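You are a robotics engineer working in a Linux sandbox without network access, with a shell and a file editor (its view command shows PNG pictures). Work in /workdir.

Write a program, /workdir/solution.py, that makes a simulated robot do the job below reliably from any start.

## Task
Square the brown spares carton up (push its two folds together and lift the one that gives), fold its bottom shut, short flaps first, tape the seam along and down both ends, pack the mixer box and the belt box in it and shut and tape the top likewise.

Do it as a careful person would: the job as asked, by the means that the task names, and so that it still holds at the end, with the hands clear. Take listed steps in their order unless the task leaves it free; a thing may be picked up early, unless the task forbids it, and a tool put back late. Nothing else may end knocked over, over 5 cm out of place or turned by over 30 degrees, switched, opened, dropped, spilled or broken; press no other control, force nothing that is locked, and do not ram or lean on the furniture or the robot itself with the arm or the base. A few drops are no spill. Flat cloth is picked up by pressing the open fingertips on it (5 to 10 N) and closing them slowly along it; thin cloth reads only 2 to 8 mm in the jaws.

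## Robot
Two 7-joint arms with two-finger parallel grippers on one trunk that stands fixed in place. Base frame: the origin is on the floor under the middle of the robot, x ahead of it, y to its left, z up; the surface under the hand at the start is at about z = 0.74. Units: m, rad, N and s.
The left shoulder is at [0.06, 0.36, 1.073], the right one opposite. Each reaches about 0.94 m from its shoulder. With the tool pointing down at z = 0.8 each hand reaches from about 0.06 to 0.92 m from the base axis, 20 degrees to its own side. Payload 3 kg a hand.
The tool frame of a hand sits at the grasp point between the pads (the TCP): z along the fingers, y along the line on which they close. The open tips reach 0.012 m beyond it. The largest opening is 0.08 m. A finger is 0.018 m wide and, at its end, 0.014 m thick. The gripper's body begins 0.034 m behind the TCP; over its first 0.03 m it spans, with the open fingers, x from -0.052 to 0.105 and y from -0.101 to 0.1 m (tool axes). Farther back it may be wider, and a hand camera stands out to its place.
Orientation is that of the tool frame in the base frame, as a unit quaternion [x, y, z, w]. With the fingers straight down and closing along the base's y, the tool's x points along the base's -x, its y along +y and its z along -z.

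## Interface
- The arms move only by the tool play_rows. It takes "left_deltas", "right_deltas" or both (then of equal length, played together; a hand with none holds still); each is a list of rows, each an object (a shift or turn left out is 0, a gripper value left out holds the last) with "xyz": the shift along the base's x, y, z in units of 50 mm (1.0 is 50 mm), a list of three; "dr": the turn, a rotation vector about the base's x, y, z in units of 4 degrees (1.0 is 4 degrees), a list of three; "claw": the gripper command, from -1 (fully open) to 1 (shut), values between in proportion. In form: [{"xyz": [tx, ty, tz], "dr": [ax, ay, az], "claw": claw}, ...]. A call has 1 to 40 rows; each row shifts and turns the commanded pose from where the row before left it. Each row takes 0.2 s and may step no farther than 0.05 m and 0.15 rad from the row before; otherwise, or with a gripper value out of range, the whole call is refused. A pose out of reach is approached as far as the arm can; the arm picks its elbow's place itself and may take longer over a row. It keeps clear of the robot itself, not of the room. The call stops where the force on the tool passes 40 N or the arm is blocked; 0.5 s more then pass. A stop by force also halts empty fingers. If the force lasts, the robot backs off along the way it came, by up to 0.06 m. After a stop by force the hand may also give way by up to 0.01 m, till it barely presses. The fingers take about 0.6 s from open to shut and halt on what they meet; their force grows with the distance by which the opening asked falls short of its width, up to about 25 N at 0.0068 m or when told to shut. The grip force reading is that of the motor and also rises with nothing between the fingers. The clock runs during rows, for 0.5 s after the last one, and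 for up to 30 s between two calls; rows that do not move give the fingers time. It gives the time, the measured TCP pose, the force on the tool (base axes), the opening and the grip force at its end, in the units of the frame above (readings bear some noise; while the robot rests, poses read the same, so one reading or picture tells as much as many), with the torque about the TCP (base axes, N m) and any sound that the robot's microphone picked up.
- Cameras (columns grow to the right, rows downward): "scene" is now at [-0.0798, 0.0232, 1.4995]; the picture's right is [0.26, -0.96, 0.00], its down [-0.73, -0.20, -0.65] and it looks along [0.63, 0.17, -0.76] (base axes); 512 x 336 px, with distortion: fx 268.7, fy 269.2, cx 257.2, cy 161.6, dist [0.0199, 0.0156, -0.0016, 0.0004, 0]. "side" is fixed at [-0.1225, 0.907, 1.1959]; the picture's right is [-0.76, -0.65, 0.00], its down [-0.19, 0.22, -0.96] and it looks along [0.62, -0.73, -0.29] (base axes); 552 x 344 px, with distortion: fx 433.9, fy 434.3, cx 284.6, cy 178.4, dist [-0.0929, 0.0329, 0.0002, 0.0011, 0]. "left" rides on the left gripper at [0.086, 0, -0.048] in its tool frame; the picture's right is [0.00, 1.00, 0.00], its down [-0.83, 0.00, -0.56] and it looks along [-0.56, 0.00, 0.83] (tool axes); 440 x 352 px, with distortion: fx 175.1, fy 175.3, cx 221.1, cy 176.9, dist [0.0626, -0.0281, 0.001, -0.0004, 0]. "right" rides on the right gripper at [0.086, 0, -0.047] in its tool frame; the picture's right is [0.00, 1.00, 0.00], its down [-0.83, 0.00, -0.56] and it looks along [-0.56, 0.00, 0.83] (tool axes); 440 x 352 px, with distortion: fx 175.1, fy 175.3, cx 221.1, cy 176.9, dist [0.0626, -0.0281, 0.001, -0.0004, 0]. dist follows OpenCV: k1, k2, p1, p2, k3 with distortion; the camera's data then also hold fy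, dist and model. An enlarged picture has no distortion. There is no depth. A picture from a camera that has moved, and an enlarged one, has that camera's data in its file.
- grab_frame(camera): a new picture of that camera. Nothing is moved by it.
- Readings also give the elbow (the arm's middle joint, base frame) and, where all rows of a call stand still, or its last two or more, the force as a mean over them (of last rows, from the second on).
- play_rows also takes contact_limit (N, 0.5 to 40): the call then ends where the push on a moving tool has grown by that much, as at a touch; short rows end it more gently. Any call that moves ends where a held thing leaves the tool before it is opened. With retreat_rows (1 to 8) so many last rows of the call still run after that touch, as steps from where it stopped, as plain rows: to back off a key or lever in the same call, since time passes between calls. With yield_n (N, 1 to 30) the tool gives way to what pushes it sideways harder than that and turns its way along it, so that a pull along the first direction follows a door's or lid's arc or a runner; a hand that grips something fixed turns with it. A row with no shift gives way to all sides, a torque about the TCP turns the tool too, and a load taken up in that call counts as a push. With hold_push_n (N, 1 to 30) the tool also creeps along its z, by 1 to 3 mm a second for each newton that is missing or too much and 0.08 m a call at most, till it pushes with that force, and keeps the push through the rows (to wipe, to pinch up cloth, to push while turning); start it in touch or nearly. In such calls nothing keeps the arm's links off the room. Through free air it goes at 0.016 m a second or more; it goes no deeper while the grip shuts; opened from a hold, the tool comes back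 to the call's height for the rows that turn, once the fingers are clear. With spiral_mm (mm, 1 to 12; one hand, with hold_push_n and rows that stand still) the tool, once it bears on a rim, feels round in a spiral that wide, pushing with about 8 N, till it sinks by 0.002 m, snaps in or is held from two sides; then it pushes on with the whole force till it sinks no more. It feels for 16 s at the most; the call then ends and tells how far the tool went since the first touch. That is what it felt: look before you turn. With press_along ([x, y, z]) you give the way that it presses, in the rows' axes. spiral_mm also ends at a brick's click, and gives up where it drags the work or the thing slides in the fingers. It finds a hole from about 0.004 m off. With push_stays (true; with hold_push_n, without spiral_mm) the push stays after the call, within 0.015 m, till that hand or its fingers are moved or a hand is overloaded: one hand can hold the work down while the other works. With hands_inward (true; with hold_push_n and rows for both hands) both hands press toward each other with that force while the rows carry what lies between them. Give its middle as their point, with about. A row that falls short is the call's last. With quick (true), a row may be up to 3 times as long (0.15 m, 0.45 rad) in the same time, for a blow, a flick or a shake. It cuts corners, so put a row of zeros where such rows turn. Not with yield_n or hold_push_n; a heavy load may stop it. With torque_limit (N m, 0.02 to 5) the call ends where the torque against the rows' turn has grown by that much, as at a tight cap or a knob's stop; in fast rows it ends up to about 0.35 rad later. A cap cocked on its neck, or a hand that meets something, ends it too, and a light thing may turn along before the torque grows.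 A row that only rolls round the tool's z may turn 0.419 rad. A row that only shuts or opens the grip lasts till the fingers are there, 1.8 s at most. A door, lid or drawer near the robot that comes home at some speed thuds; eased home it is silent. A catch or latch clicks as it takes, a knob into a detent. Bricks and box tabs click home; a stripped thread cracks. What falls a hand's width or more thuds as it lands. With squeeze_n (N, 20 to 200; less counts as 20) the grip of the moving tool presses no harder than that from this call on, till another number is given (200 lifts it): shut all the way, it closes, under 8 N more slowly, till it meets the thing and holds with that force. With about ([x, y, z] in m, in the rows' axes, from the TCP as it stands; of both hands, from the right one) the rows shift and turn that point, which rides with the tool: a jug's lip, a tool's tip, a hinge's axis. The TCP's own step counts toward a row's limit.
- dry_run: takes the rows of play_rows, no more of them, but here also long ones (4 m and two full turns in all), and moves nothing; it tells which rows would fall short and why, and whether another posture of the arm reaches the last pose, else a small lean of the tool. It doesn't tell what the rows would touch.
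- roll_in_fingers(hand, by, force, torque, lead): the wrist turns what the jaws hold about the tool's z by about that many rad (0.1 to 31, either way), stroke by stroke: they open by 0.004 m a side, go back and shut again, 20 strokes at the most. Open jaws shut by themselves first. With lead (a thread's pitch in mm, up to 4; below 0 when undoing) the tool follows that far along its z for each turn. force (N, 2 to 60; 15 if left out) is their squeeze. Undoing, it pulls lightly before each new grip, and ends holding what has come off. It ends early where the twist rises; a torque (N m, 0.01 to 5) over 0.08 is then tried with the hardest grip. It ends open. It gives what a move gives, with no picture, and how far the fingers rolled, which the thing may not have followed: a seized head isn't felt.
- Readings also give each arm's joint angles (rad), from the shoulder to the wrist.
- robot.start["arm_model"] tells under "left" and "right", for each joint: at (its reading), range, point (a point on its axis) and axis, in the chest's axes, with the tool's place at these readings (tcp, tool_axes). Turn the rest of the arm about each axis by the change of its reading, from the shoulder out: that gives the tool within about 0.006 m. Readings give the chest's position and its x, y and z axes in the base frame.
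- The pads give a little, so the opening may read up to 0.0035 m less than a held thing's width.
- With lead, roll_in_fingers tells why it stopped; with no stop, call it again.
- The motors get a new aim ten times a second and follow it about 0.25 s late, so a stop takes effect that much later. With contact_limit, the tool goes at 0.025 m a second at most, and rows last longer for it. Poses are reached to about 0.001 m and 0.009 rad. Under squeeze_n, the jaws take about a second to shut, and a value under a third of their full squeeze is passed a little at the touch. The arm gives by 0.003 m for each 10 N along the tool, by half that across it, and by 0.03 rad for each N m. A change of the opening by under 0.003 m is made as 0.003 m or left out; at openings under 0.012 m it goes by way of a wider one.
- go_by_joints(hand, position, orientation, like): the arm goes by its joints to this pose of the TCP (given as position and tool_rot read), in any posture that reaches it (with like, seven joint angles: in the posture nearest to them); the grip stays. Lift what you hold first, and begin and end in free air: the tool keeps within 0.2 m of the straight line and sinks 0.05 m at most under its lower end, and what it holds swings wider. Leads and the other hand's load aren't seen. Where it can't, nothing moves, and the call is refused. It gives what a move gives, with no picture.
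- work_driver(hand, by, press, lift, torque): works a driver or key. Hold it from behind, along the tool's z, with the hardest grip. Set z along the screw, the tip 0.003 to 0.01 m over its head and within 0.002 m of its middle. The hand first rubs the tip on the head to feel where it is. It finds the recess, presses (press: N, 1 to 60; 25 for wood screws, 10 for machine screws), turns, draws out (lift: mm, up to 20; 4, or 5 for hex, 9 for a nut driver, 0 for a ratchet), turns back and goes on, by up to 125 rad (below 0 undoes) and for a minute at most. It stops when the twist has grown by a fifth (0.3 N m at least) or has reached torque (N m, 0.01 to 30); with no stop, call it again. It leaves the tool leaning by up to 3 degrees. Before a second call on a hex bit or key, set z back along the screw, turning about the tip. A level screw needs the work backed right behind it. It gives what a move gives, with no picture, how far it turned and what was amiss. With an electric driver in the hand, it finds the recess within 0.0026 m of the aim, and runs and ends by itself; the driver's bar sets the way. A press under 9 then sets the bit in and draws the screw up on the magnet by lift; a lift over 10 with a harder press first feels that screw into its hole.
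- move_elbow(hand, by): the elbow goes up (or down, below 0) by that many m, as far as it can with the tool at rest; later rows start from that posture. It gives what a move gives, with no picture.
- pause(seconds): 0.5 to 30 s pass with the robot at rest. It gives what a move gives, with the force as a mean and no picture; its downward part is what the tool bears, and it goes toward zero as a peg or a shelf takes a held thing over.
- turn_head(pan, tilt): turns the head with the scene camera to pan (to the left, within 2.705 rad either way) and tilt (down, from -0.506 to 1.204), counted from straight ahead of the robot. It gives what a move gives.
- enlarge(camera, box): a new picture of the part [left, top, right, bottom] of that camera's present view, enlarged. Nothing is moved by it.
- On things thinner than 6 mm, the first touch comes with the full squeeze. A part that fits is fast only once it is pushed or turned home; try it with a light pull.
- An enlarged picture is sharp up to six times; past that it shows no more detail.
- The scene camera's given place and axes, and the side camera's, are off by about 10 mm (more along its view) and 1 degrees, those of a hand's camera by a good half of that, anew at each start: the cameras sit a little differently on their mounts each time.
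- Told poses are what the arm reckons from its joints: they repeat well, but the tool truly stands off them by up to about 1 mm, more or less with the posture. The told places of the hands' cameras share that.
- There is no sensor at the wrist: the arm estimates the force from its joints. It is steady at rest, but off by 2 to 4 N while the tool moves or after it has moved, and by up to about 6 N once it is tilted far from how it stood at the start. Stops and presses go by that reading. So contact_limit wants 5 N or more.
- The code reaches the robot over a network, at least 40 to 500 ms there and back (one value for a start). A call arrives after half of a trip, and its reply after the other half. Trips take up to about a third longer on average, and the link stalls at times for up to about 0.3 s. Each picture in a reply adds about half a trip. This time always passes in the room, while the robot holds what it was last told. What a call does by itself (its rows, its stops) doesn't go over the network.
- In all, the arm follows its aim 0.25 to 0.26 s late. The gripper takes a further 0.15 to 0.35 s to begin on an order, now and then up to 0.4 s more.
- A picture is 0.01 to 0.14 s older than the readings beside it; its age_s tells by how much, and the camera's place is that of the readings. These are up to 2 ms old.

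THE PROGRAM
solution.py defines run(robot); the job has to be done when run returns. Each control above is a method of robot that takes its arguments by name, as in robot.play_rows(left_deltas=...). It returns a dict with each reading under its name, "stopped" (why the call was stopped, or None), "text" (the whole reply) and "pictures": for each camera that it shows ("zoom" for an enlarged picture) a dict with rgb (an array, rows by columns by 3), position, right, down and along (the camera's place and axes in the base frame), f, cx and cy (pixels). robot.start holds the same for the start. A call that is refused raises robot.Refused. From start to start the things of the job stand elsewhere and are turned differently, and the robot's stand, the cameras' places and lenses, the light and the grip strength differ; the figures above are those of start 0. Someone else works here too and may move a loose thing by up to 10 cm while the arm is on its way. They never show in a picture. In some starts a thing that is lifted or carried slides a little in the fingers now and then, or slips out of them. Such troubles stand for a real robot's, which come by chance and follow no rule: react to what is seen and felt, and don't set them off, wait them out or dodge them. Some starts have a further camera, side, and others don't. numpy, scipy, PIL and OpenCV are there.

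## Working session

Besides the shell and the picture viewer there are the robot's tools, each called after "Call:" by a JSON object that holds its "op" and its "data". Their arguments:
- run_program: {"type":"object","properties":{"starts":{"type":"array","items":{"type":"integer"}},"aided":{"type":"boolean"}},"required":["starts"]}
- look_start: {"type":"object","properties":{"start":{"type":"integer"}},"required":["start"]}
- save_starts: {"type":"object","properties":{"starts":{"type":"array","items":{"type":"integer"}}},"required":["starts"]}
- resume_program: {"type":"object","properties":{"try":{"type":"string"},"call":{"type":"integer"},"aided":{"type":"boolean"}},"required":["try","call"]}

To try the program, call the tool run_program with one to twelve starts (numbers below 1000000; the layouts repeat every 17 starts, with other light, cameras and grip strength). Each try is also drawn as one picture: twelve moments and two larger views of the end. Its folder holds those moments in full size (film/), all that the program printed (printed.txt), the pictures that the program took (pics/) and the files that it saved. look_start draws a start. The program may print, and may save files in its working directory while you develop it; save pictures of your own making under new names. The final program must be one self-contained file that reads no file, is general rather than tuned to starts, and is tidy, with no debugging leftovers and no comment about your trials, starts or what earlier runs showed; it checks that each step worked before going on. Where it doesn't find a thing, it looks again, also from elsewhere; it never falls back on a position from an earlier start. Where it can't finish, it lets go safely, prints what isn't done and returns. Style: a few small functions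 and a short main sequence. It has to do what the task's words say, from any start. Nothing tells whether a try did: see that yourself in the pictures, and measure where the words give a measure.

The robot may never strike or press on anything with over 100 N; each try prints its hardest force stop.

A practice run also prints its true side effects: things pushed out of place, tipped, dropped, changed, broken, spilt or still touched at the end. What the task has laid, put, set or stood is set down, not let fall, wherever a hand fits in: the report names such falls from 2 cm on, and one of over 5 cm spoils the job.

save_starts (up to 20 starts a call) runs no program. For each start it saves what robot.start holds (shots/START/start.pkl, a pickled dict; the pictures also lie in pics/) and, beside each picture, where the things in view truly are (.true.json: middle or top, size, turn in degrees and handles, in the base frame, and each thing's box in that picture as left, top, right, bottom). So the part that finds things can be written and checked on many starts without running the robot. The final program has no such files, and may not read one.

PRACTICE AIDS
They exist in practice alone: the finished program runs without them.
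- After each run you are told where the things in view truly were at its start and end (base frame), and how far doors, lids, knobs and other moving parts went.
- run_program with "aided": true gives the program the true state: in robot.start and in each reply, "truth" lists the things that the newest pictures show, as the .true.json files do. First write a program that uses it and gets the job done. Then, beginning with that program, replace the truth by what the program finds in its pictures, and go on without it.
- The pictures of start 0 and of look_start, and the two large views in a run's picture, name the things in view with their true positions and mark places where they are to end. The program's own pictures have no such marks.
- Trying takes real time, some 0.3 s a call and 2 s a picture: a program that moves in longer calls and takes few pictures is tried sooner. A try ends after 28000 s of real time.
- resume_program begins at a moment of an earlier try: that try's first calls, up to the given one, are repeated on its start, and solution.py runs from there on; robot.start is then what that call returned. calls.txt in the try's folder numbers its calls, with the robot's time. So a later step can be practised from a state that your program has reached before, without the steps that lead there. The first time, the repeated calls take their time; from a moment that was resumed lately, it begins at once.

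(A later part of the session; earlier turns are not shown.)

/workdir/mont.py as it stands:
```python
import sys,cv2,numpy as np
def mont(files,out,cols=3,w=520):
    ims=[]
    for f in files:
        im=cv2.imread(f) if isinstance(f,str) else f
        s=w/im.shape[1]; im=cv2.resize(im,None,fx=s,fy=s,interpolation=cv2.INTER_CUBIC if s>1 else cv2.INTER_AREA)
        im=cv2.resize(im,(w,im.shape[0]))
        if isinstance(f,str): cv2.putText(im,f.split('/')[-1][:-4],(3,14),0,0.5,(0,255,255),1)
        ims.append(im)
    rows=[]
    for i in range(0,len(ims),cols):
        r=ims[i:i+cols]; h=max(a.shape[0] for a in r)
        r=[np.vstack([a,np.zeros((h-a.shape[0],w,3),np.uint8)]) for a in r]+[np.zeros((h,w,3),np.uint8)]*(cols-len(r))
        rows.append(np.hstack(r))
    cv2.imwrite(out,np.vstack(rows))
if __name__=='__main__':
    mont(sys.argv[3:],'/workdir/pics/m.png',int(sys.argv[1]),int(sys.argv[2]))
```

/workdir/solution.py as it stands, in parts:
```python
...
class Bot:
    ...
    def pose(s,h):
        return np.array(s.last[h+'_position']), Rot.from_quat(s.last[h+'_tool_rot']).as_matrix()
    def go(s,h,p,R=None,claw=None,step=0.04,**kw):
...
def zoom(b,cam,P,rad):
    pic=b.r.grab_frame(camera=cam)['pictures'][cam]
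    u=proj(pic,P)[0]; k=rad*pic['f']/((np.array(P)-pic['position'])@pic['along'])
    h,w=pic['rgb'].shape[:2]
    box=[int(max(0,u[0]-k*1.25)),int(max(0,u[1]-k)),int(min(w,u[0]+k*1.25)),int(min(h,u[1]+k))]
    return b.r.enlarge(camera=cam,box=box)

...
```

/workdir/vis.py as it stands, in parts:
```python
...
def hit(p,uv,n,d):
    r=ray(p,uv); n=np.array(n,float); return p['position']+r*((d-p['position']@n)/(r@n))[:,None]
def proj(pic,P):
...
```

View /workdir/pics/m.png

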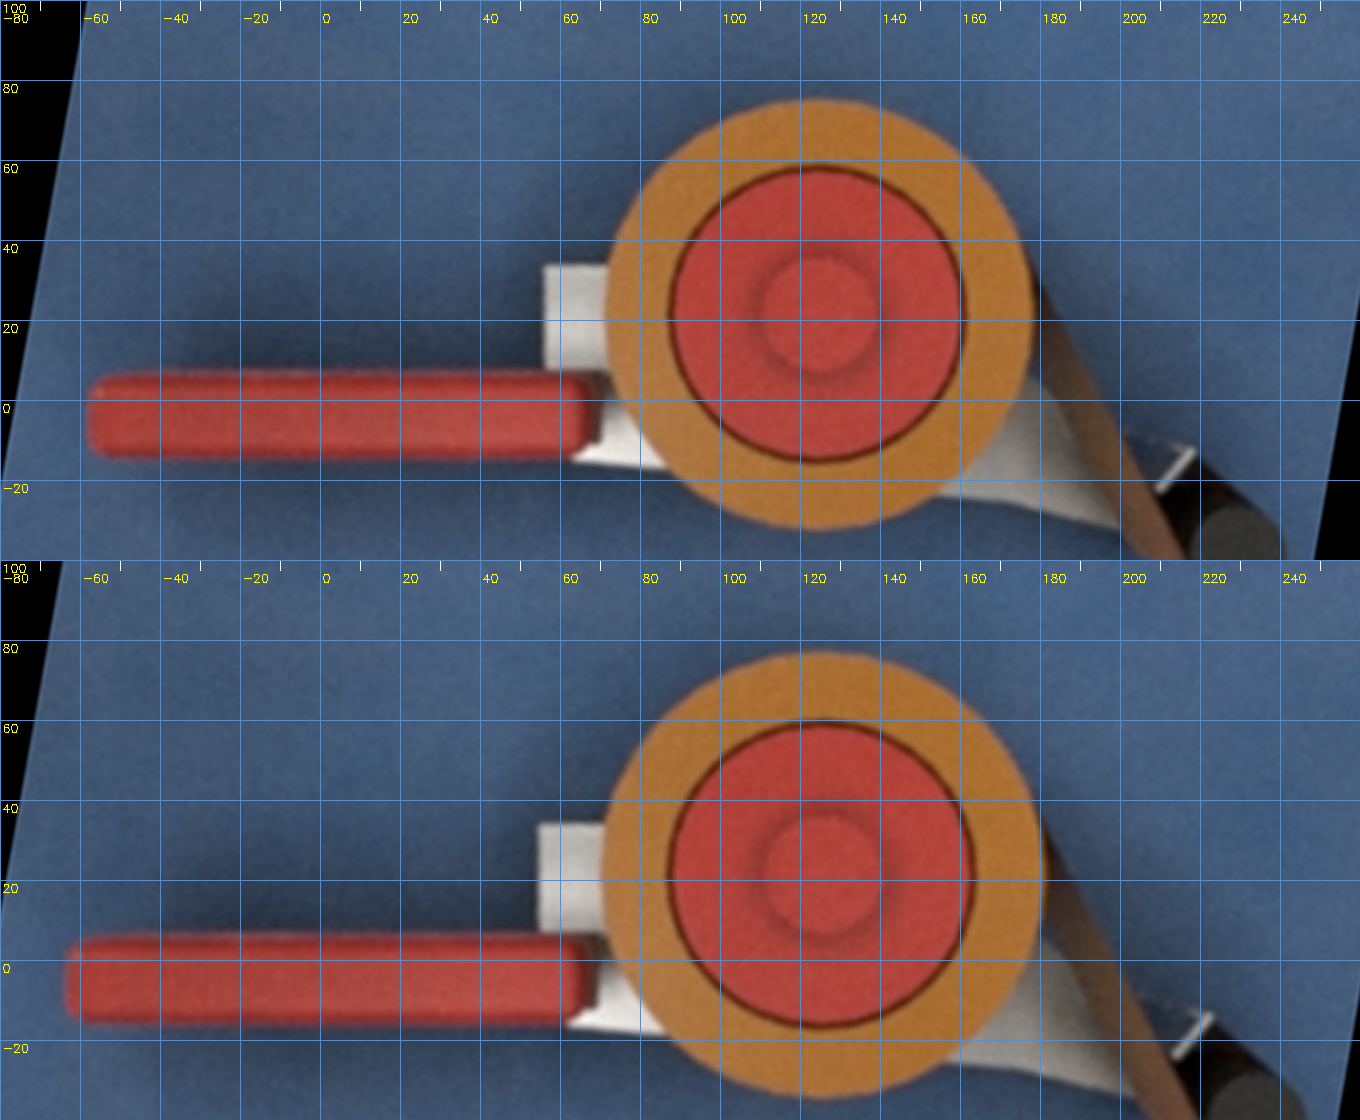

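```bash
cd /workdir
cat > lib0.py <<'E'
import numpy as np, cv2, json
from scipy.spatial.transform import Rotation as Rot
np.set_printoptions(precision=4,suppress=True,linewidth=200)
X,Y,Z=np.eye(3)
rad=np.radians
def unit(v):
    v=np.array(v,float); return v/np.linalg.norm(v)
def frame(z, y=None, x=None):
    z=unit(z)
    if y is None: y=np.cross(z,x)
    y=np.array(y,float); y=unit(y-z*(y@z))
    return np.column_stack([np.cross(y,z),y,z])
def rot(axis,deg): return Rot.from_rotvec(unit(axis)*rad(deg)).as_matrix()
DOWN=frame(-Z,Y)
def proj(pic,P):
    P=np.atleast_2d(P)-pic['position']
    x=P@pic['right']/(P@pic['along']); y=P@pic['down']/(P@pic['along'])
    if pic.get('dist') is not None:
        k1,k2,p1,p2,k3=pic['dist']; r2=x*x+y*y; k=1+k1*r2+k2*r2*r2+k3*r2**3
        x,y=x*k+2*p1*x*y+p2*(r2+2*x*x), y*k+p1*(r2+2*y*y)+2*p2*x*y
    return np.column_stack([pic['cx']+pic['f']*x,pic['cy']+pic.get('fy',pic['f'])*y])
def lookpose(cam, target, up=(0,0,1)):
    a=unit(np.array(target,float)-cam); r=unit(np.cross(a,up)); d=np.cross(a,r)
    C=np.column_stack([r,d,a]); Ct=np.array([[0,1,0],[-0.827,0,-0.562],[-0.562,0,0.827]]).T
    R=Rot.from_matrix(C@Ct.T).as_matrix()
    return np.array(cam)-R@np.array([0.086,0,-0.047]),R
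def claw(gap): return float(np.clip(1-gap/0.04,-1,1))
class Bot:
    def __init__(s, robot):
        s.r=robot; s.last=robot.start; s.cams=dict(robot.start.get('pictures',{})); s.T={}
        s.cmd={h:s.pose(h) for h in ('left','right')}
        s.note(robot.start)
    def note(s,r):
        s.last=r
        for t in r.get('truth') or []: s.T[t['name'].replace('brown spares carton','').strip() or 'carton']=t
        return r
    def pose(s,h):
        return np.array(s.last[h+'_position']), Rot.from_quat(s.last[h+'_tool_rot']).as_matrix()
    def F(s,h): return np.array(s.last[h+'_force'])
    def path(s,left=None,right=None,step=0.04,turn=0.13,gl=None,gr=None,hold=0,**kw):
        W={h:w for h,w in (('left',left),('right',right)) if w is not None}
        W={h:(w if isinstance(w,list) else [w]) for h,w in W.items()}
        n=max(len(w) for w in W.values())
        rows={h:[] for h in W}; cur={h:s.pose(h) for h in W}
        for i in range(n):
            d={}
            for h,w in W.items():
                p,R=w[min(i,len(w)-1)]
                p=cur[h][0] if p is None else np.array(p,float); R=cur[h][1] if R is None else R
                d[h]=(p-cur[h][0],Rot.from_matrix(R@cur[h][1].T).as_rotvec()); cur[h]=(p,R)
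            k=int(max(1,*[max(np.ceil(np.linalg.norm(a)/step),np.ceil(np.linalg.norm(b)/turn)) for a,b in d.values()]))
            for h,(a,b) in d.items():
                rows[h]+=[{'xyz':(a/k/0.05).tolist(),'dr':(np.degrees(b)/k/4).tolist()} for _ in range(k)]
        for h,g in (('left',gl),('right',gr)):
            if h in rows: rows[h]+=[{'xyz':[0,0,0]} for _ in range(hold)]
            if g is not None: rows[h][0]['claw']=claw(g)
        m=len(next(iter(rows.values())))
        for i in range(0,m,40):
            s.note(s.r.play_rows(**{h+'_deltas':r[i:i+40] for h,r in rows.items()},**kw))
            if s.last['stopped']: print('STOP',s.last['stopped']); break
        for h in W:
            e=np.linalg.norm(s.pose(h)[0]-cur[h][0]); er=np.degrees(Rot.from_matrix(s.pose(h)[1]@cur[h][1].T).magnitude())
            if (e>0.006 or er>3) and not s.last['stopped'] and 'hold_push_n' not in kw: print('OFF',h,round(e,4),round(er,1))
        if 'sound' in s.last['text'] or 'heard' in s.last['text']: print([l for l in s.last['text'].split('\n') if 'sound' in l or 'heard' in l])
        return s.last
    def go(s,h,p=None,R=None,g=None,**kw):
        return s.path(**{h:(p,R),'g'+h[0]:g},**kw)
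    def by(s,h,d,g=None,**kw): return s.go(h,s.pose(h)[0]+d,None,g,**kw)
    def grip(s,h,g,**kw):
        s.note(s.r.play_rows(**{h+'_deltas':[{'claw':claw(g)}]},**kw)); return s.last[h+'_finger_gap']
    def snap(s,cam='scene'):
        r=s.note(s.r.grab_frame(camera=cam)); s.cams[cam]=r['pictures'][cam]; return s.cams[cam]
    def zoom(s,cam,P,r):
        if cam in ('left','right') or cam not in s.cams: s.snap(cam)
        pic=s.cams[cam]
        u=proj(pic,P)[0]; k=r*pic['f']/((np.array(P)-pic['position'])@pic['along'])
        h,w=pic['rgb'].shape[:2]
        box=[int(max(0,u[0]-k*1.4)),int(max(0,u[1]-k)),int(min(w,u[0]+k*1.4)),int(min(h,u[1]+k))]
        return s.note(s.r.enlarge(camera=cam,box=box))['pictures']['zoom']
    def say(s,tag=''):
        T={t['name'].replace('brown spares carton','').strip() or 'carton':t for t in s.last.get('truth') or []}
        ab=lambda n:''.join(w[0] for w in n.split()).replace('bbf','Bb').replace('btf','Bt')
        a=' '.join('%s=%d'%(ab(n),t['now']) for n,t in sorted(T.items()) if 'now' in t)
        c=T.get('carton'); c='' if c is None else '%s y%d t%d'%(c['centre'],c['yaw'],c['tilt'])
        print(tag,'t%.0f'%s.last['time_s'],'L',s.pose('left')[0].round(3),s.F('left'),'R',s.pose('right')[0].round(3),s.F('right'),'|',a,c)
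E
cat > mk.sh <<'E'
#!/bin/bash
cat /workdir/lib0.py - > /workdir/solution.py
E
chmod +x mk.sh
./mk.sh <<'E'

def run(robot):
    b=Bot(robot)
    x=0.585; t=20
    RL=frame([0,-np.sin(rad(t)),-np.cos(rad(t))],x=Y); RR=frame([0,np.sin(rad(t)),-np.cos(rad(t))],x=-Y)
    b.path(left=([x,0.11,0.85],RL),right=([x,-0.33,0.85],RR),gl=0.06,gr=0.06)
    b.path(left=([x,0.10,0.77],RL),right=([x,-0.32,0.77],RR)); b.say()
    b.go('left',[x,0.10,0.73],contact_limit=6,step=0.005); b.say('touch')
    b.go('left',[x,0.10,0.755])
    b.go('right',[x,-0.32,0.73],contact_limit=6,step=0.005); b.say('touch')
    b.go('right',[x,-0.32,0.755]); b.say()
    b.go('left',[x,0.088,0.755]); b.zoom('side',[x,-0.1,0.8],0.18); b.say()
    b.go('right',[x,-0.29,0.755],contact_limit=8,step=0.003); b.zoom('side',[x,-0.1,0.8],0.18); b.say('push')
    p0=b.pose('right')[0]
    for a in (5,10,20,30,45,60,75):
        b.go('right',p0+[0,0.15*(1-np.cos(rad(a))),0.15*np.sin(rad(a))*0.9],step=0.005); b.zoom('side',[x,-0.1,0.8],0.18); b.say(a)
    b.go('right',b.pose('right')[0]+[0,-0.1,0.05],step=0.02); b.zoom('side',[x,-0.1,0.8],0.18); b.say('rel')
    b.note(robot.pause(seconds=5)); b.say('pause'); b.snap(); b.say()
E
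```

```text
(no output)
```

Call:
{"op": "run_program", "data": {"starts": [1], "aided": true}}

```text
start 1: the program crashed; ended at 13 s after 8 calls; force stops 0; side effects: none; picture: runs/004_start1/film.png
truly, at the start (base frame, m): brown spares carton middle [0.585, -0.035, 0.742], turned -90.0 degrees; mixer box middle [0.559, 0.243, 0.759], turned 63.0 degrees; brown spares carton inside top [0.54, -0.035, 0.818], turned -90.0 degrees; belt box middle [0.736, 0.246, 0.757], turned 80.0 degrees; brown spares carton back wall middle [0.585, -0.185, 0.751], turned to 178.0 degrees (shut 90.0, open 0.0); brown spares carton back top flap middle [0.674, -0.185, 0.751], turned to 0.0 degrees (shut 90.0, open 0.0); brown spares carton right wall middle [0.585, -0.22, 0.744], turned to 2.0 degrees (shut 90.0, open 0.0); brown spares carton right top flap middle [0.67, -0.22, 0.744], turned to -0.0 degrees (shut 90.0, open 0.0); brown spares carton back bottom flap middle [0.496, -0.185, 0.751], turned to 0.0 degrees (shut 90.0, open 0.0); brown spares carton front top flap middle [0.674, -0.035, 0.742], turned to 0.0 degrees (shut 90.0, open 0.0); brown spares carton left wall middle [0.585, 0.0, 0.748], turned to 2.0 degrees (shut 90.0, open 0.0); brown spares carton right bottom flap middle [0.5, -0.22, 0.744], turned to -0.0 degrees (shut 90.0, open 0.0); brown spares carton left top flap middle [0.67, 0.0, 0.748], turned to 0.0 degrees (shut 90.0, open 0.0); brown spares carton front bottom flap middle [0.496, -0.035, 0.742], turned to 0.0 degrees (shut 90.0, open 0.0); brown spares carton left bottom flap middle [0.5, 0.0, 0.748], turned to 0.0 degrees (shut 90.0, open 0.0); red tape gun middle [0.619, -0.436, 0.769], turned 10.0 degrees
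truly, at the end (base frame, m): brown spares carton middle [0.585, -0.035, 0.742], turned -90.0 degrees; mixer box middle [0.557, 0.244, 0.759], turned 63.0 degrees; brown spares carton inside top [0.54, -0.035, 0.818], turned -90.0 degrees; belt box middle [0.736, 0.246, 0.757], turned 80.0 degrees; brown spares carton left wall middle [0.585, 0.0, 0.748], turned to 2.0 degrees (shut 90.0, open 0.0); brown spares carton right wall middle [0.585, -0.22, 0.744], turned to 2.0 degrees (shut 90.0, open 0.0); brown spares carton left top flap middle [0.67, 0.0, 0.748], turned to 0.0 degrees (shut 90.0, open 0.0); brown spares carton left bottom flap middle [0.5, 0.0, 0.748], turned to 0.0 degrees (shut 90.0, open 0.0); red tape gun middle [0.619, -0.436, 0.769], turned 10.0 degrees; brown spares carton right bottom flap middle [0.5, -0.22, 0.744], turned to -0.0 degrees (shut 90.0, open 0.0); brown spares carton right top flap middle [0.67, -0.22, 0.744], turned to -0.0 degrees (shut 90.0, open 0.0); brown spares carton back wall middle [0.585, -0.185, 0.751], turned to 178.0 degrees (shut 90.0, open 0.0); brown spares carton front top flap middle [0.674, -0.035, 0.742], turned to 0.0 degrees (shut 90.0, open 0.0); brown spares carton front bottom flap middle [0.496, -0.035, 0.742], turned to 0.0 degrees (shut 90.0, open 0.0); brown spares carton back bottom flap middle [0.496, -0.185, 0.751], turned to 0.0 degrees (shut 90.0, open 0.0); brown spares carton back top flap middle [0.674, -0.185, 0.751], turned to 0.0 degrees (shut 90.0, open 0.0)
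truly, parts that move: brown spares carton back wall turns from 90 (shut) to 0 (open) degrees: 178 at the start, 178 to 178 on the way, 178 at the end; brown spares carton back top flap turns from 90 (shut) to 0 (open) degrees: 0 at the start, 0 to 0 on the way, 0 at the end; brown spares carton right wall turns from 90 (shut) to 0 (open) degrees: 2 at the start, 2 to 2 on the way, 2 at the end; brown spares carton right top flap turns from 90 (shut) to 0 (open) degrees: -0 at the start, -0 to -0 on the way, -0 at the end; brown spares carton back bottom flap turns from 90 (shut) to 0 (open) degrees: 0 at the start, 0 to 0 on the way, 0 at the end; brown spares carton front top flap turns from 90 (shut) to 0 (open) degrees: 0 at the start, 0 to 0 on the way, 0 at the end; brown spares carton left wall turns from 90 (shut) to 0 (open) degrees: 2 at the start, 2 to 2 on the way, 2 at the end; brown spares carton right bottom flap turns from 90 (shut) to 0 (open) degrees: -0 at the start, -0 to -0 on the way, -0 at the end
 t5 L [0.585 0.101 0.77 ] [-0.2 -0.3  1.1] R [ 0.585 -0.32   0.77 ] [0.5 0.  0.1] | Bb=0 Bt=0 bw=178 fbf=0 ftf=0 lbf=0 ltf=0 lw=2 rbf=0 rtf=0 rw=2 [0.585, -0.035, 0.742] y-90 t0
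STOP stopped in row 5 (left hand): the force on the tool changed by as much as was asked; the commanded pose now lies on the row's line, as far along as the tool got
touch t7 L [0.585 0.1   0.757] [-0.7  0.1 -0.2] R [ 0.585 -0.32   0.77 ] [ 0.6 -0.2 -0.4] | Bb=0 Bt=0 bw=178 fbf=0 ftf=0 lbf=0 ltf=0 lw=2 rbf=0 rtf=0 rw=2 [0.585, -0.035, 0.742] y-90 t0
STOP stopped in row 5 (right hand): the force on the tool changed by as much as was asked; the commanded pose now lies on the row's line, as far along as the tool got
touch t10 L [0.584 0.1   0.755] [-0.8  1.   1.3] R [ 0.585 -0.321  0.754] [ 1.5 -0.3  0.9] | Bb=0 Bt=0 bw=178 fbf=0 ftf=0 lbf=0 ltf=0 lw=2 rbf=0 rtf=0 rw=2 [0.585, -0.035, 0.742] y-90 t0
 t11 L [0.584 0.1   0.755] [-0.7  1.1  1.1] R [ 0.585 -0.319  0.755] [ 1.3 -0.8  0.3] | Bb=0 Bt=0 bw=178 fbf=0 ftf=0 lbf=0 ltf=0 lw=2 rbf=0 rtf=0 rw=2 [0.585, -0.035, 0.742] y-90 t0
Traceback (most recent call last):
  File "solution.py", line 97, in run
    b.go('left',[x,0.088,0.755]); b.zoom('side',[x,-0.1,0.8],0.18); b.say()
                                                                    ~~~~~^^
  File "solution.py", line 85, in say
    print(tag,'t%.0f'%s.last['time_s'],'L',s.pose('left')[0].round(3),s.F('left'),'R',s.pose('right')[0].round(3),s.F('right'),'|',a,c)
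                      ~~~~~~^^^^^^^^^^
KeyError: 'time_s'
```

```bash
cd /workdir; python3 - <<'E'
s=open('lib0.py').read()
s=s.replace("""        s.last=r
        for t in r.get""","""        s.last={**s.last,**r}
        for t in r.get""")
s=s.replace("if s.last['stopped']: print('STOP',s.last['stopped']); break","if s.last['stopped']: print('STOP',s.last['stopped'][:90]); break")
s=s.replace("s.cmd={h:s.pose(h) for h in ('left','right')}\n        ","")
open('lib0.py','w').write(s)
E
./mk.sh <<'E'

def run(robot):
    b=Bot(robot)
    x=0.585; t=15
    RL=frame([0,-np.sin(rad(t)),-np.cos(rad(t))],x=Y); RR=frame([0,np.sin(rad(t)),-np.cos(rad(t))],x=-Y)
    b.path(left=([x,0.10,0.85],RL),right=([x,-0.32,0.85],RR),gl=0.06,gr=0.06)
    b.path(left=([x,0.09,0.77],RL),right=([x,-0.31,0.77],RR)); b.say()
    b.go('left',[x,0.09,0.73],contact_limit=6,step=0.005); b.say('touch')
    b.go('left',[x,0.09,0.753])
    b.go('right',[x,-0.31,0.73],contact_limit=6,step=0.005); b.say('touch')
    b.go('right',[x,-0.31,0.753]); b.say()
    b.go('right',[x,-0.28,0.753],contact_limit=8,step=0.003); b.say('push'); b.zoom('side',[x,-0.1,0.8],0.18)
    p0=b.pose('right')[0]
    for a in (5,10,20,30,45,60,75):
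        b.go('right',p0+[0,0.15*(1-np.cos(rad(a))),0.15*np.sin(rad(a))*0.9],step=0.005);  b.say(a); b.zoom('side',[x,-0.1,0.8],0.18)
    b.go('right',b.pose('right')[0]+[0,-0.1,0.05],step=0.02); b.say('rel'); b.zoom('side',[x,-0.1,0.8],0.18)
    b.note(robot.pause(seconds=5)); b.say('pause')
E
```

```text
(no output)
```

Call:
{"op": "run_program", "data": {"starts": [1], "aided": true}}

```text
start 1: the program ran to its end; ended at 40 s after 25 calls; force stops 0; side effects: none; picture: runs/005_start1/film.png
truly, at the start (base frame, m): brown spares carton middle [0.585, -0.035, 0.742], turned -90.0 degrees; mixer box middle [0.559, 0.243, 0.759], turned 63.0 degrees; brown spares carton inside top [0.54, -0.035, 0.818], turned -90.0 degrees; belt box middle [0.736, 0.246, 0.757], turned 80.0 degrees; brown spares carton back wall middle [0.585, -0.185, 0.751], turned to 178.0 degrees (shut 90.0, open 0.0); brown spares carton back top flap middle [0.674, -0.185, 0.751], turned to 0.0 degrees (shut 90.0, open 0.0); brown spares carton right wall middle [0.585, -0.22, 0.744], turned to 2.0 degrees (shut 90.0, open 0.0); brown spares carton right top flap middle [0.67, -0.22, 0.744], turned to -0.0 degrees (shut 90.0, open 0.0); brown spares carton back bottom flap middle [0.496, -0.185, 0.751], turned to 0.0 degrees (shut 90.0, open 0.0); brown spares carton front top flap middle [0.674, -0.035, 0.742], turned to 0.0 degrees (shut 90.0, open 0.0); brown spares carton left wall middle [0.585, 0.0, 0.748], turned to 2.0 degrees (shut 90.0, open 0.0); brown spares carton right bottom flap middle [0.5, -0.22, 0.744], turned to -0.0 degrees (shut 90.0, open 0.0); brown spares carton left top flap middle [0.67, 0.0, 0.748], turned to 0.0 degrees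 (shut 90.0, open 0.0); brown spares carton front bottom flap middle [0.496, -0.035, 0.742], turned to 0.0 degrees (shut 90.0, open 0.0); brown spares carton left bottom flap middle [0.5, 0.0, 0.748], turned to 0.0 degrees (shut 90.0, open 0.0); red tape gun middle [0.619, -0.436, 0.769], turned 10.0 degrees
truly, at the end (base frame, m): brown spares carton middle [0.585, -0.032, 0.742], turned -90.0 degrees; mixer box middle [0.559, 0.243, 0.759], turned 63.0 degrees; brown spares carton inside top [0.54, -0.032, 0.818], turned -90.0 degrees; belt box middle [0.736, 0.246, 0.757], turned 80.0 degrees; brown spares carton left wall middle [0.585, 0.003, 0.748], turned to 2.0 degrees (shut 90.0, open 0.0); brown spares carton left top flap middle [0.67, 0.003, 0.748], turned to 0.0 degrees (shut 90.0, open 0.0); brown spares carton left bottom flap middle [0.5, 0.003, 0.748], turned to 0.0 degrees (shut 90.0, open 0.0); brown spares carton front top flap middle [0.674, -0.032, 0.742], turned to 0.0 degrees (shut 90.0, open 0.0); brown spares carton front bottom flap middle [0.496, -0.032, 0.742], turned to 0.0 degrees (shut 90.0, open 0.0); brown spares carton right wall middle [0.585, -0.217, 0.744], turned to 2.0 degrees (shut 90.0, open 0.0); brown spares carton back wall middle [0.585, -0.182, 0.751], turned to 178.0 degrees (shut 90.0, open 0.0); brown spares carton right bottom flap middle [0.5, -0.217, 0.744], turned to -0.0 degrees (shut 90.0, open 0.0); brown spares carton right top flap middle [0.67, -0.217, 0.744], turned to -0.0 degrees (shut 90.0, open 0.0); red tape gun middle [0.619, -0.436, 0.769], turned 10.0 degrees; brown spares carton back bottom flap middle [0.496, -0.182, 0.751], turned to 0.0 degrees (shut 90.0, open 0.0); brown spares carton back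 top flap middle [0.674, -0.182, 0.751], turned to 0.0 degrees (shut 90.0, open 0.0)
truly, parts that move: brown spares carton back wall turns from 90 (shut) to 0 (open) degrees: 178 at the start, 178 to 178 on the way, 178 at the end; brown spares carton back top flap turns from 90 (shut) to 0 (open) degrees: 0 at the start, 0 to 0 on the way, 0 at the end; brown spares carton right wall turns from 90 (shut) to 0 (open) degrees: 2 at the start, 2 to 2 on the way, 2 at the end; brown spares carton right top flap turns from 90 (shut) to 0 (open) degrees: -0 at the start, -0 to -0 on the way, -0 at the end; brown spares carton back bottom flap turns from 90 (shut) to 0 (open) degrees: 0 at the start, 0 to 0 on the way, 0 at the end; brown spares carton front top flap turns from 90 (shut) to 0 (open) degrees: 0 at the start, 0 to 0 on the way, 0 at the end; brown spares carton left wall turns from 90 (shut) to 0 (open) degrees: 2 at the start, 2 to 2 on the way, 2 at the end; brown spares carton right bottom flap turns from 90 (shut) to 0 (open) degrees: -0 at the start, -0 to -0 on the way, -0 at the end
1   0.77 ] [ 0.6  0.1 -0.2] | Bb=0 Bt=0 bw=178 fbf=0 ftf=0 lbf=0 ltf=0 lw=2 rbf=0 rtf=0 rw=2 [0.585, -0.035, 0.742] y-90 t0
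STOP stopped in row 6 (right hand): the force on the tool changed by as much as was asked; the 
touch t10 L [0.585 0.09  0.754] [-0.4  0.6  1.8] R [ 0.584 -0.31   0.754] [ 1.3 -0.3  0.7] | Bb=0 Bt=0 bw=178 fbf=0 ftf=0 lbf=0 ltf=0 lw=2 rbf=0 rtf=0 rw=2 [0.585, -0.035, 0.742] y-90 t0
 t11 L [0.585 0.09  0.754] [0.2 0.5 0.9] R [ 0.585 -0.31   0.754] [1.1 1.6 3. ] | Bb=0 Bt=0 bw=178 fbf=0 ftf=0 lbf=0 ltf=0 lw=2 rbf=0 rtf=0 rw=2 [0.585, -0.035, 0.742] y-90 t0
STOP stopped in row 4 (right hand): the force on the tool changed by as much as was asked; the 
push t13 L [0.585 0.09  0.754] [0.9 1.6 0.5] R [ 0.585 -0.304  0.754] [ 0.9 -1.7  2.8] | Bb=0 Bt=0 bw=178 fbf=0 ftf=0 lbf=0 ltf=0 lw=2 rbf=0 rtf=0 rw=2 [0.585, -0.032, 0.742] y-90 t0
5 t15 L [0.585 0.09  0.754] [1.  1.1 0.5] R [ 0.584 -0.303  0.764] [ 0.4 -0.7 -0.2] | Bb=0 Bt=0 bw=178 fbf=0 ftf=0 lbf=0 ltf=0 lw=2 rbf=0 rtf=0 rw=2 [0.585, -0.032, 0.742] y-90 t0
10 t17 L [0.585 0.09  0.754] [1.  1.  0.7] R [ 0.586 -0.302  0.778] [ 0.3 -1.   0.2] | Bb=0 Bt=0 bw=178 fbf=0 ftf=0 lbf=0 ltf=0 lw=2 rbf=0 rtf=0 rw=2 [0.585, -0.032, 0.742] y-90 t0
20 t19 L [0.585 0.09  0.754] [0.9 1.  0.6] R [ 0.585 -0.296  0.8  ] [ 1.5 -0.2 -2. ] | Bb=0 Bt=0 bw=178 fbf=0 ftf=0 lbf=0 ltf=0 lw=2 rbf=0 rtf=0 rw=2 [0.585, -0.032, 0.742] y-90 t0
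30 t22 L [0.585 0.09  0.754] [0.9 1.1 0.7] R [ 0.586 -0.284  0.822] [-0.3 -2.  -1.5] | Bb=0 Bt=0 bw=178 fbf=0 ftf=0 lbf=0 ltf=0 lw=2 rbf=0 rtf=0 rw=2 [0.585, -0.032, 0.742] y-90 t0
45 t25 L [0.585 0.09  0.754] [0.9 0.9 0.6] R [ 0.585 -0.26   0.849] [-0.3 -1.4 -1.4] | Bb=0 Bt=0 bw=178 fbf=0 ftf=0 lbf=0 ltf=0 lw=2 rbf=0 rtf=0 rw=2 [0.585, -0.032, 0.742] y-90 t0
60 t28 L [0.585 0.09  0.754] [0.9 1.  0.7] R [ 0.585 -0.229  0.871] [ 0.6 -2.  -2.4] | Bb=0 Bt=0 bw=178 fbf=0 ftf=0 lbf=0 ltf=0 lw=2 rbf=0 rtf=0 rw=2 [0.585, -0.032, 0.742] y-90 t0
75 t31 L [0.585 0.09  0.754] [0.9 0.9 0.7] R [ 0.585 -0.193  0.884] [ 0.4 -2.  -0.4] | Bb=0 Bt=0 bw=178 fbf=0 ftf=0 lbf=0 ltf=0 lw=2 rbf=0 rtf=0 rw=2 [0.585, -0.032, 0.742] y-90 t0
rel t34 L [0.585 0.09  0.754] [ 0.7 -0.4  1.8] R [ 0.585 -0.292  0.934] [ 0.5 -0.4 -0.4] | Bb=0 Bt=0 bw=178 fbf=0 ftf=0 lbf=0 ltf=0 lw=2 rbf=0 rtf=0 rw=2 [0.585, -0.032, 0.742] y-90 t0
pause t40 L [0.585 0.09  0.754] [ 0.4 -0.2  1.3] R [ 0.586 -0.292  0.934] [ 0.6 -0.6 -0.2] | Bb=0 Bt=0 bw=178 fbf=0 ftf=0 lbf=0 ltf=0 lw=2 rbf=0 rtf=0 rw=2 [0.585, -0.032, 0.742] y-90 t0
```

```bash
cd /workdir; ./mk.sh <<'E'

def run(robot):
    b=Bot(robot)
    x=0.585
    b.go('right',[x,-0.3015,0.754],step=0.003); b.say('push')
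    b.go('right',[x,-0.2995,0.754],step=0.003); b.say('push'); b.zoom('side',[x,-0.1,0.8],0.18)
    p0=np.array([x,-0.299,0.754])
    for a in (5,10,20,30,45,60,75):
        b.go('right',p0+[0,0.15*(1-np.cos(rad(a))),0.15*np.sin(rad(a))*0.9],step=0.005);  b.say(a); b.zoom('side',[x,-0.1,0.8],0.18)
    b.go('right',b.pose('right')[0]+[0,-0.1,0.05],step=0.02); b.say('rel'); b.zoom('side',[x,-0.1,0.8],0.18)
    b.note(robot.pause(seconds=5)); b.say('pause')
E
cat runs/005_start1/calls.txt | head -9
```

```text
1 3.3 s play_rows
2 4.8 s play_rows
3 6.9 s play_rows
4 7.9 s play_rows
5 9.9 s play_rows
6 11.0 s play_rows
7 12.8 s play_rows
8 13.2 s enlarge
9 14.9 s play_rows
```

Call:
{"op": "resume_program", "data": {"try": "005_start1", "call": 7, "aided": true}}

```text
start 1: the program ran to its end; ended at 43 s after 21 calls; force stops 1, the hardest at 42 N; side effects: none; picture: runs/006_start1/film.png
truly, at the start (base frame, m): brown spares carton middle [0.585, -0.035, 0.742], turned -90.0 degrees; mixer box middle [0.559, 0.243, 0.759], turned 63.0 degrees; brown spares carton inside top [0.54, -0.035, 0.818], turned -90.0 degrees; belt box middle [0.736, 0.246, 0.757], turned 80.0 degrees; brown spares carton back wall middle [0.585, -0.185, 0.751], turned to 178.0 degrees (shut 90.0, open 0.0); brown spares carton back top flap middle [0.674, -0.185, 0.751], turned to 0.0 degrees (shut 90.0, open 0.0); brown spares carton right wall middle [0.585, -0.22, 0.744], turned to 2.0 degrees (shut 90.0, open 0.0); brown spares carton right top flap middle [0.67, -0.22, 0.744], turned to -0.0 degrees (shut 90.0, open 0.0); brown spares carton back bottom flap middle [0.496, -0.185, 0.751], turned to 0.0 degrees (shut 90.0, open 0.0); brown spares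 carton front top flap middle [0.674, -0.035, 0.742], turned to 0.0 degrees (shut 90.0, open 0.0); brown spares carton left wall middle [0.585, 0.0, 0.748], turned to 2.0 degrees (shut 90.0, open 0.0); brown spares carton right bottom flap middle [0.5, -0.22, 0.744], turned to -0.0 degrees (shut 90.0, open 0.0); brown spares carton left top flap middle [0.67, 0.0, 0.748], turned to 0.0 degrees (shut 90.0, open 0.0); brown spares carton front bottom flap middle [0.496, -0.035, 0.742], turned to 0.0 degrees (shut 90.0, open 0.0); brown spares carton left bottom flap middle [0.5, 0.0, 0.748], turned to 0.0 degrees (shut 90.0, open 0.0); red tape gun middle [0.619, -0.436, 0.769], turned 10.0 degrees
truly, at the end (base frame, m): brown spares carton middle [0.587, -0.018, 0.742], turned -90.0 degrees; mixer box middle [0.559, 0.243, 0.759], turned 63.0 degrees; brown spares carton inside top [0.542, -0.017, 0.819], turned -90.0 degrees; belt box middle [0.736, 0.246, 0.757], turned 80.0 degrees; brown spares carton left wall middle [0.587, 0.017, 0.748], turned to 2.0 degrees (shut 90.0, open 0.0); brown spares carton left top flap middle [0.672, 0.017, 0.748], turned to 0.1 degrees (shut 90.0, open 0.0); brown spares carton left bottom flap middle [0.502, 0.018, 0.748], turned to 0.1 degrees (shut 90.0, open 0.0); brown spares carton front top flap middle [0.675, -0.018, 0.742], turned to 0.0 degrees (shut 90.0, open 0.0); brown spares carton front bottom flap middle [0.498, -0.017, 0.742], turned to -0.0 degrees (shut 90.0, open 0.0); brown spares carton right wall middle [0.585, -0.203, 0.744], turned to 2.0 degrees (shut 90.0, open 0.0); brown spares carton back wall middle [0.585, -0.168, 0.751], turned to 178.0 degrees (shut 90.0, open 0.0); brown spares carton right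 bottom flap middle [0.5, -0.202, 0.744], turned to 0.1 degrees (shut 90.0, open 0.0); brown spares carton right top flap middle [0.67, -0.203, 0.744], turned to -0.0 degrees (shut 90.0, open 0.0); red tape gun middle [0.619, -0.436, 0.769], turned 10.0 degrees; brown spares carton back bottom flap middle [0.497, -0.167, 0.751], turned to 0.2 degrees (shut 90.0, open 0.0); brown spares carton back top flap middle [0.674, -0.168, 0.751], turned to 0.2 degrees (shut 90.0, open 0.0)
truly, parts that move: brown spares carton back wall turns from 90 (shut) to 0 (open) degrees: 178 at the start, 178 to 178 on the way, 178 at the end; brown spares carton back top flap turns from 90 (shut) to 0 (open) degrees: 0 at the start, 0 to 0.2 on the way, 0.2 at the end; brown spares carton right wall turns from 90 (shut) to 0 (open) degrees: 2 at the start, 2 to 2 on the way, 2 at the end; brown spares carton right top flap turns from 90 (shut) to 0 (open) degrees: -0 at the start, -0 to -0 on the way, -0 at the end; brown spares carton back bottom flap turns from 90 (shut) to 0 (open) degrees: 0 at the start, 0 to 0.2 on the way, 0.2 at the end; brown spares carton front top flap turns from 90 (shut) to 0 (open) degrees: 0 at the start, 0 to 0 on the way, 0 at the end; brown spares carton left wall turns from 90 (shut) to 0 (open) degrees: 2 at the start, 2 to 2 on the way, 2 at the end; brown spares carton right bottom flap turns from 90 (shut) to 0 (open) degrees: -0 at the start, -0 to 0.1 on the way, 0.1 at the end
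push t14 L [0.585 0.09  0.753] [1.3 3.1 0.2] R [ 0.585 -0.303  0.754] [ 1.1 -3.8  1.5] | Bb=0 Bt=0 bw=178 fbf=0 ftf=0 lbf=0 ltf=0 lw=2 rbf=0 rtf=0 rw=2 [0.585, -0.031, 0.742] y-90 t0
push t15 L [0.585 0.092 0.754] [-0.2  5.9  1.7] R [ 0.586 -0.301  0.754] [ 1.  -9.9  4.1] | Bb=0 Bt=0 bw=178 fbf=0 ftf=0 lbf=0 ltf=0 lw=2 rbf=0 rtf=0 rw=2 [0.586, -0.029, 0.742] y-90 t0
5 t18 L [0.586 0.094 0.753] [-0.8  9.7  0.8] R [ 0.584 -0.299  0.764] [ 0.3 -9.5 -0.1] | Bb=0 Bt=0 bw=178 fbf=0 ftf=0 lbf=0 ltf=0 lw=2 rbf=0 rtf=0 rw=2 [0.585, -0.028, 0.745] y-90 t2
10 t20 L [0.586 0.094 0.753] [-1.5 11.1  1.7] R [ 0.585 -0.298  0.777] [  0.3 -12.4  -1. ] | Bb=0 Bt=0 bw=178 fbf=0 ftf=0 lbf=0 ltf=0 lw=2 rbf=0 rtf=0 rw=2 [0.585, -0.027, 0.749] y-90 t4
20 t22 L [0.586 0.096 0.753] [-1.9 16.2  1. ] R [ 0.586 -0.293  0.801] [  0.  -19.2   0.4] | Bb=0 Bt=0 bw=178 fbf=0 ftf=0 lbf=0 ltf=0 lw=2 rbf=0 rtf=0 rw=2 [0.586, -0.024, 0.756] y-90 t7
30 t25 L [0.587 0.101 0.753] [-2.2 23.7  2.3] R [ 0.586 -0.284  0.823] [  0.3 -30.3   3.7] | Bb=0 Bt=0 bw=178 fbf=0 ftf=0 lbf=0 ltf=0 lw=2 rbf=0 rtf=0 rw=2 [0.587, -0.018, 0.763] y-90 t11
STOP stopped in row 5 (right hand): the force on the tool passed its limit at 42 N (the reading
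45 t27 L [0.588 0.105 0.754] [-0.8  0.6  0.1] R [ 0.586 -0.276  0.835] [0.3 0.8 0.6] | Bb=0 Bt=0 bw=178 fbf=0 ftf=0 lbf=0 ltf=0 lw=2 rbf=0 rtf=0 rw=2 [0.587, -0.018, 0.742] y-90 t0
60 t31 L [0.588 0.106 0.753] [-0.9  0.2 -0.1] R [ 0.585 -0.226  0.872] [ 0.  -1.7 -0.7] | Bb=0 Bt=0 bw=178 fbf=0 ftf=0 lbf=0 ltf=0 lw=2 rbf=0 rtf=0 rw=2 [0.587, -0.018, 0.742] y-90 t0
75 t34 L [0.588 0.106 0.753] [-0.9  0.  -0.1] R [ 0.584 -0.187  0.884] [ 1.2 -2.9 -0.9] | Bb=0 Bt=0 bw=178 fbf=0 ftf=0 lbf=0 ltf=0 lw=2 rbf=0 rtf=0 rw=2 [0.587, -0.018, 0.742] y-90 t0
rel t37 L [0.588 0.106 0.753] [-1.   0.4 -1.2] R [ 0.585 -0.288  0.934] [ 0.7  0.7 -0.7] | Bb=0 Bt=0 bw=178 fbf=0 ftf=0 lbf=0 ltf=0 lw=2 rbf=0 rtf=0 rw=2 [0.587, -0.018, 0.742] y-90 t0
pause t43 L [0.588 0.105 0.753] [-1.   0.5 -1.1] R [ 0.585 -0.288  0.934] [ 0.5  0.8 -0.6] | Bb=0 Bt=0 bw=178 fbf=0 ftf=0 lbf=0 ltf=0 lw=2 rbf=0 rtf=0 rw=2 [0.587, -0.018, 0.742] y-90 t0
```

```bash
cd /workdir; P=runs/006_start1/pics; python3 mont.py 2 700 $(ls $P/*zoom.png | sed -n '1p;3p;4p;5p')
```

```text
(no output)
```

View /workdir/pics/m.png

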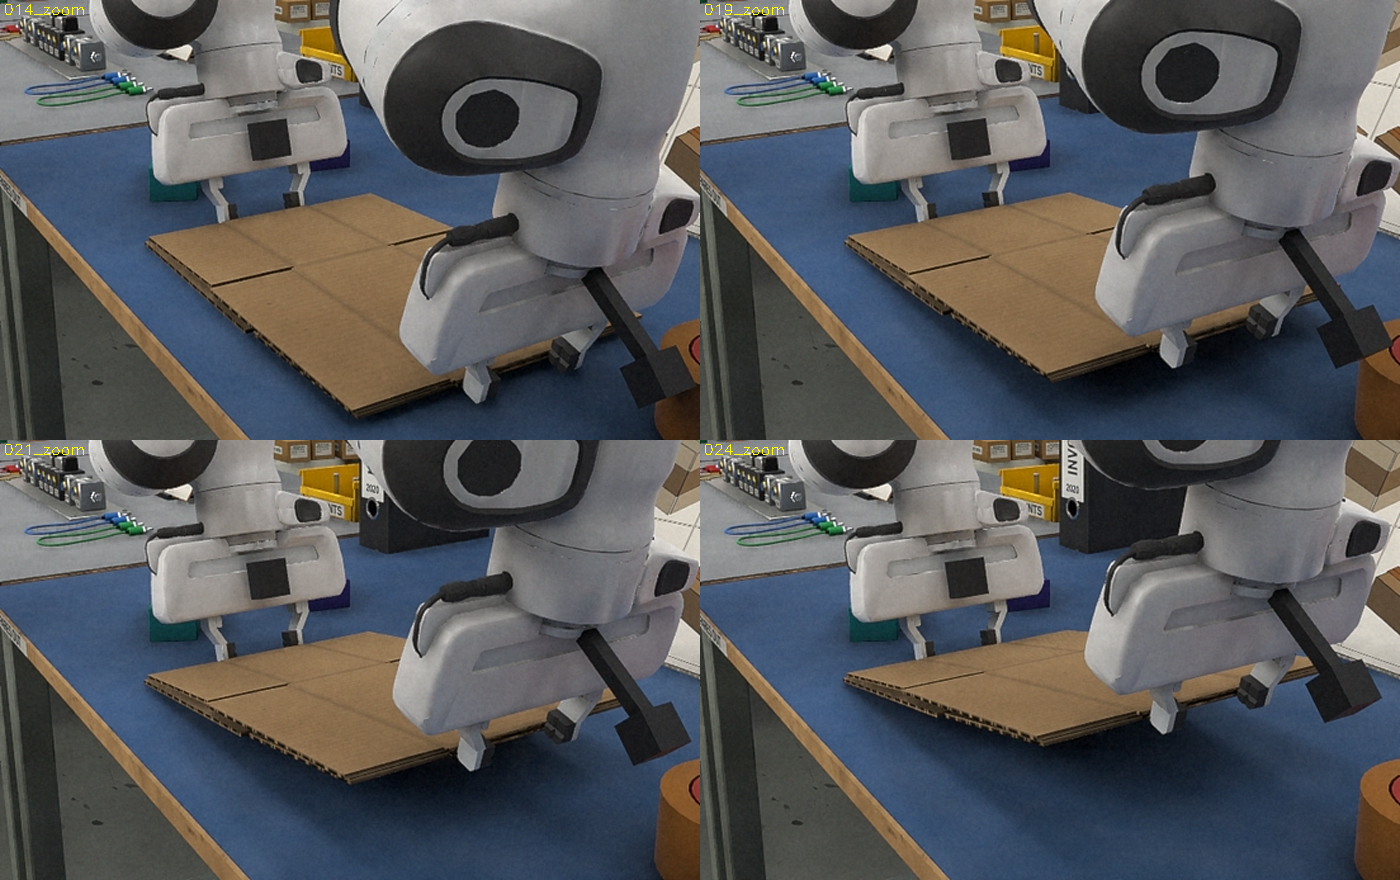

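```bash
cd /workdir; python3 - <<'E'
s=open('lib0.py').read()
s=s.replace("s.note(robot.start)\n","s.note(robot.start); s.sync()\n    def sync(s): s.cmd={h:s.pose(h) for h in ('left','right')}\n")
s=s.replace("cur={h:s.pose(h) for h in W}","cur={h:s.cmd[h] for h in W}")
s=s.replace("""        for h in W:
            e=""","""        s.cmd.update(cur)
        if s.last['stopped'] or 'hold_push_n' in kw or 'yield_n' in kw:
            for h in W: s.cmd[h]=s.pose(h)
        for h in W:
            e=""")
s=s.replace("return s.go(h,s.pose(h)[0]+d","return s.go(h,s.cmd[h][0]+d")
s=s.replace("a=' '.join('%s=%d'%(ab(n),t['now']) for n,t in sorted(T.items()) if 'now' in t)","a=' '.join('%s=%d'%(ab(n),t['now']) for n,t in sorted(T.items()) if 'now' in t and abs(t['now'])>=1 and n not in ('back wall',))")
open('lib0.py','w').write(s)
E
./mk.sh <<'E'

def run(robot):
    b=Bot(robot)
    x=0.585; t=0
    RL=frame([0,-np.sin(rad(t)),-np.cos(rad(t))],x=Y); RR=frame([0,np.sin(rad(t)),-np.cos(rad(t))],x=-Y)
    b.path(left=([x,0.095,0.85],RL),right=([x,-0.315,0.85],RR),gl=0.06,gr=0.06)
    b.path(left=([x,0.09,0.77],RL),right=([x,-0.31,0.77],RR)); b.say()
    b.path(left=([x,0.09,0.7535],RL),right=([x,-0.31,0.7535],RR),step=0.005); b.say()
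    b.path(left=([x,0.083,0.7535],RL),right=([x,-0.303,0.7535],RR),step=0.005); b.say()
    for i in range(7):
        b.path(left=(b.cmd['left'][0]-0.002*Y,RL),right=(b.cmd['right'][0]+0.002*Y,RR),step=0.001); b.say(i)
        if abs(b.F('right')[1])>28: break
    for i in range(6):
        b.by('right',0.002*Z,step=0.001); b.say('up')
    b.zoom('side',[x,-0.1,0.8],0.18)
E
```

```text
(no output)
```

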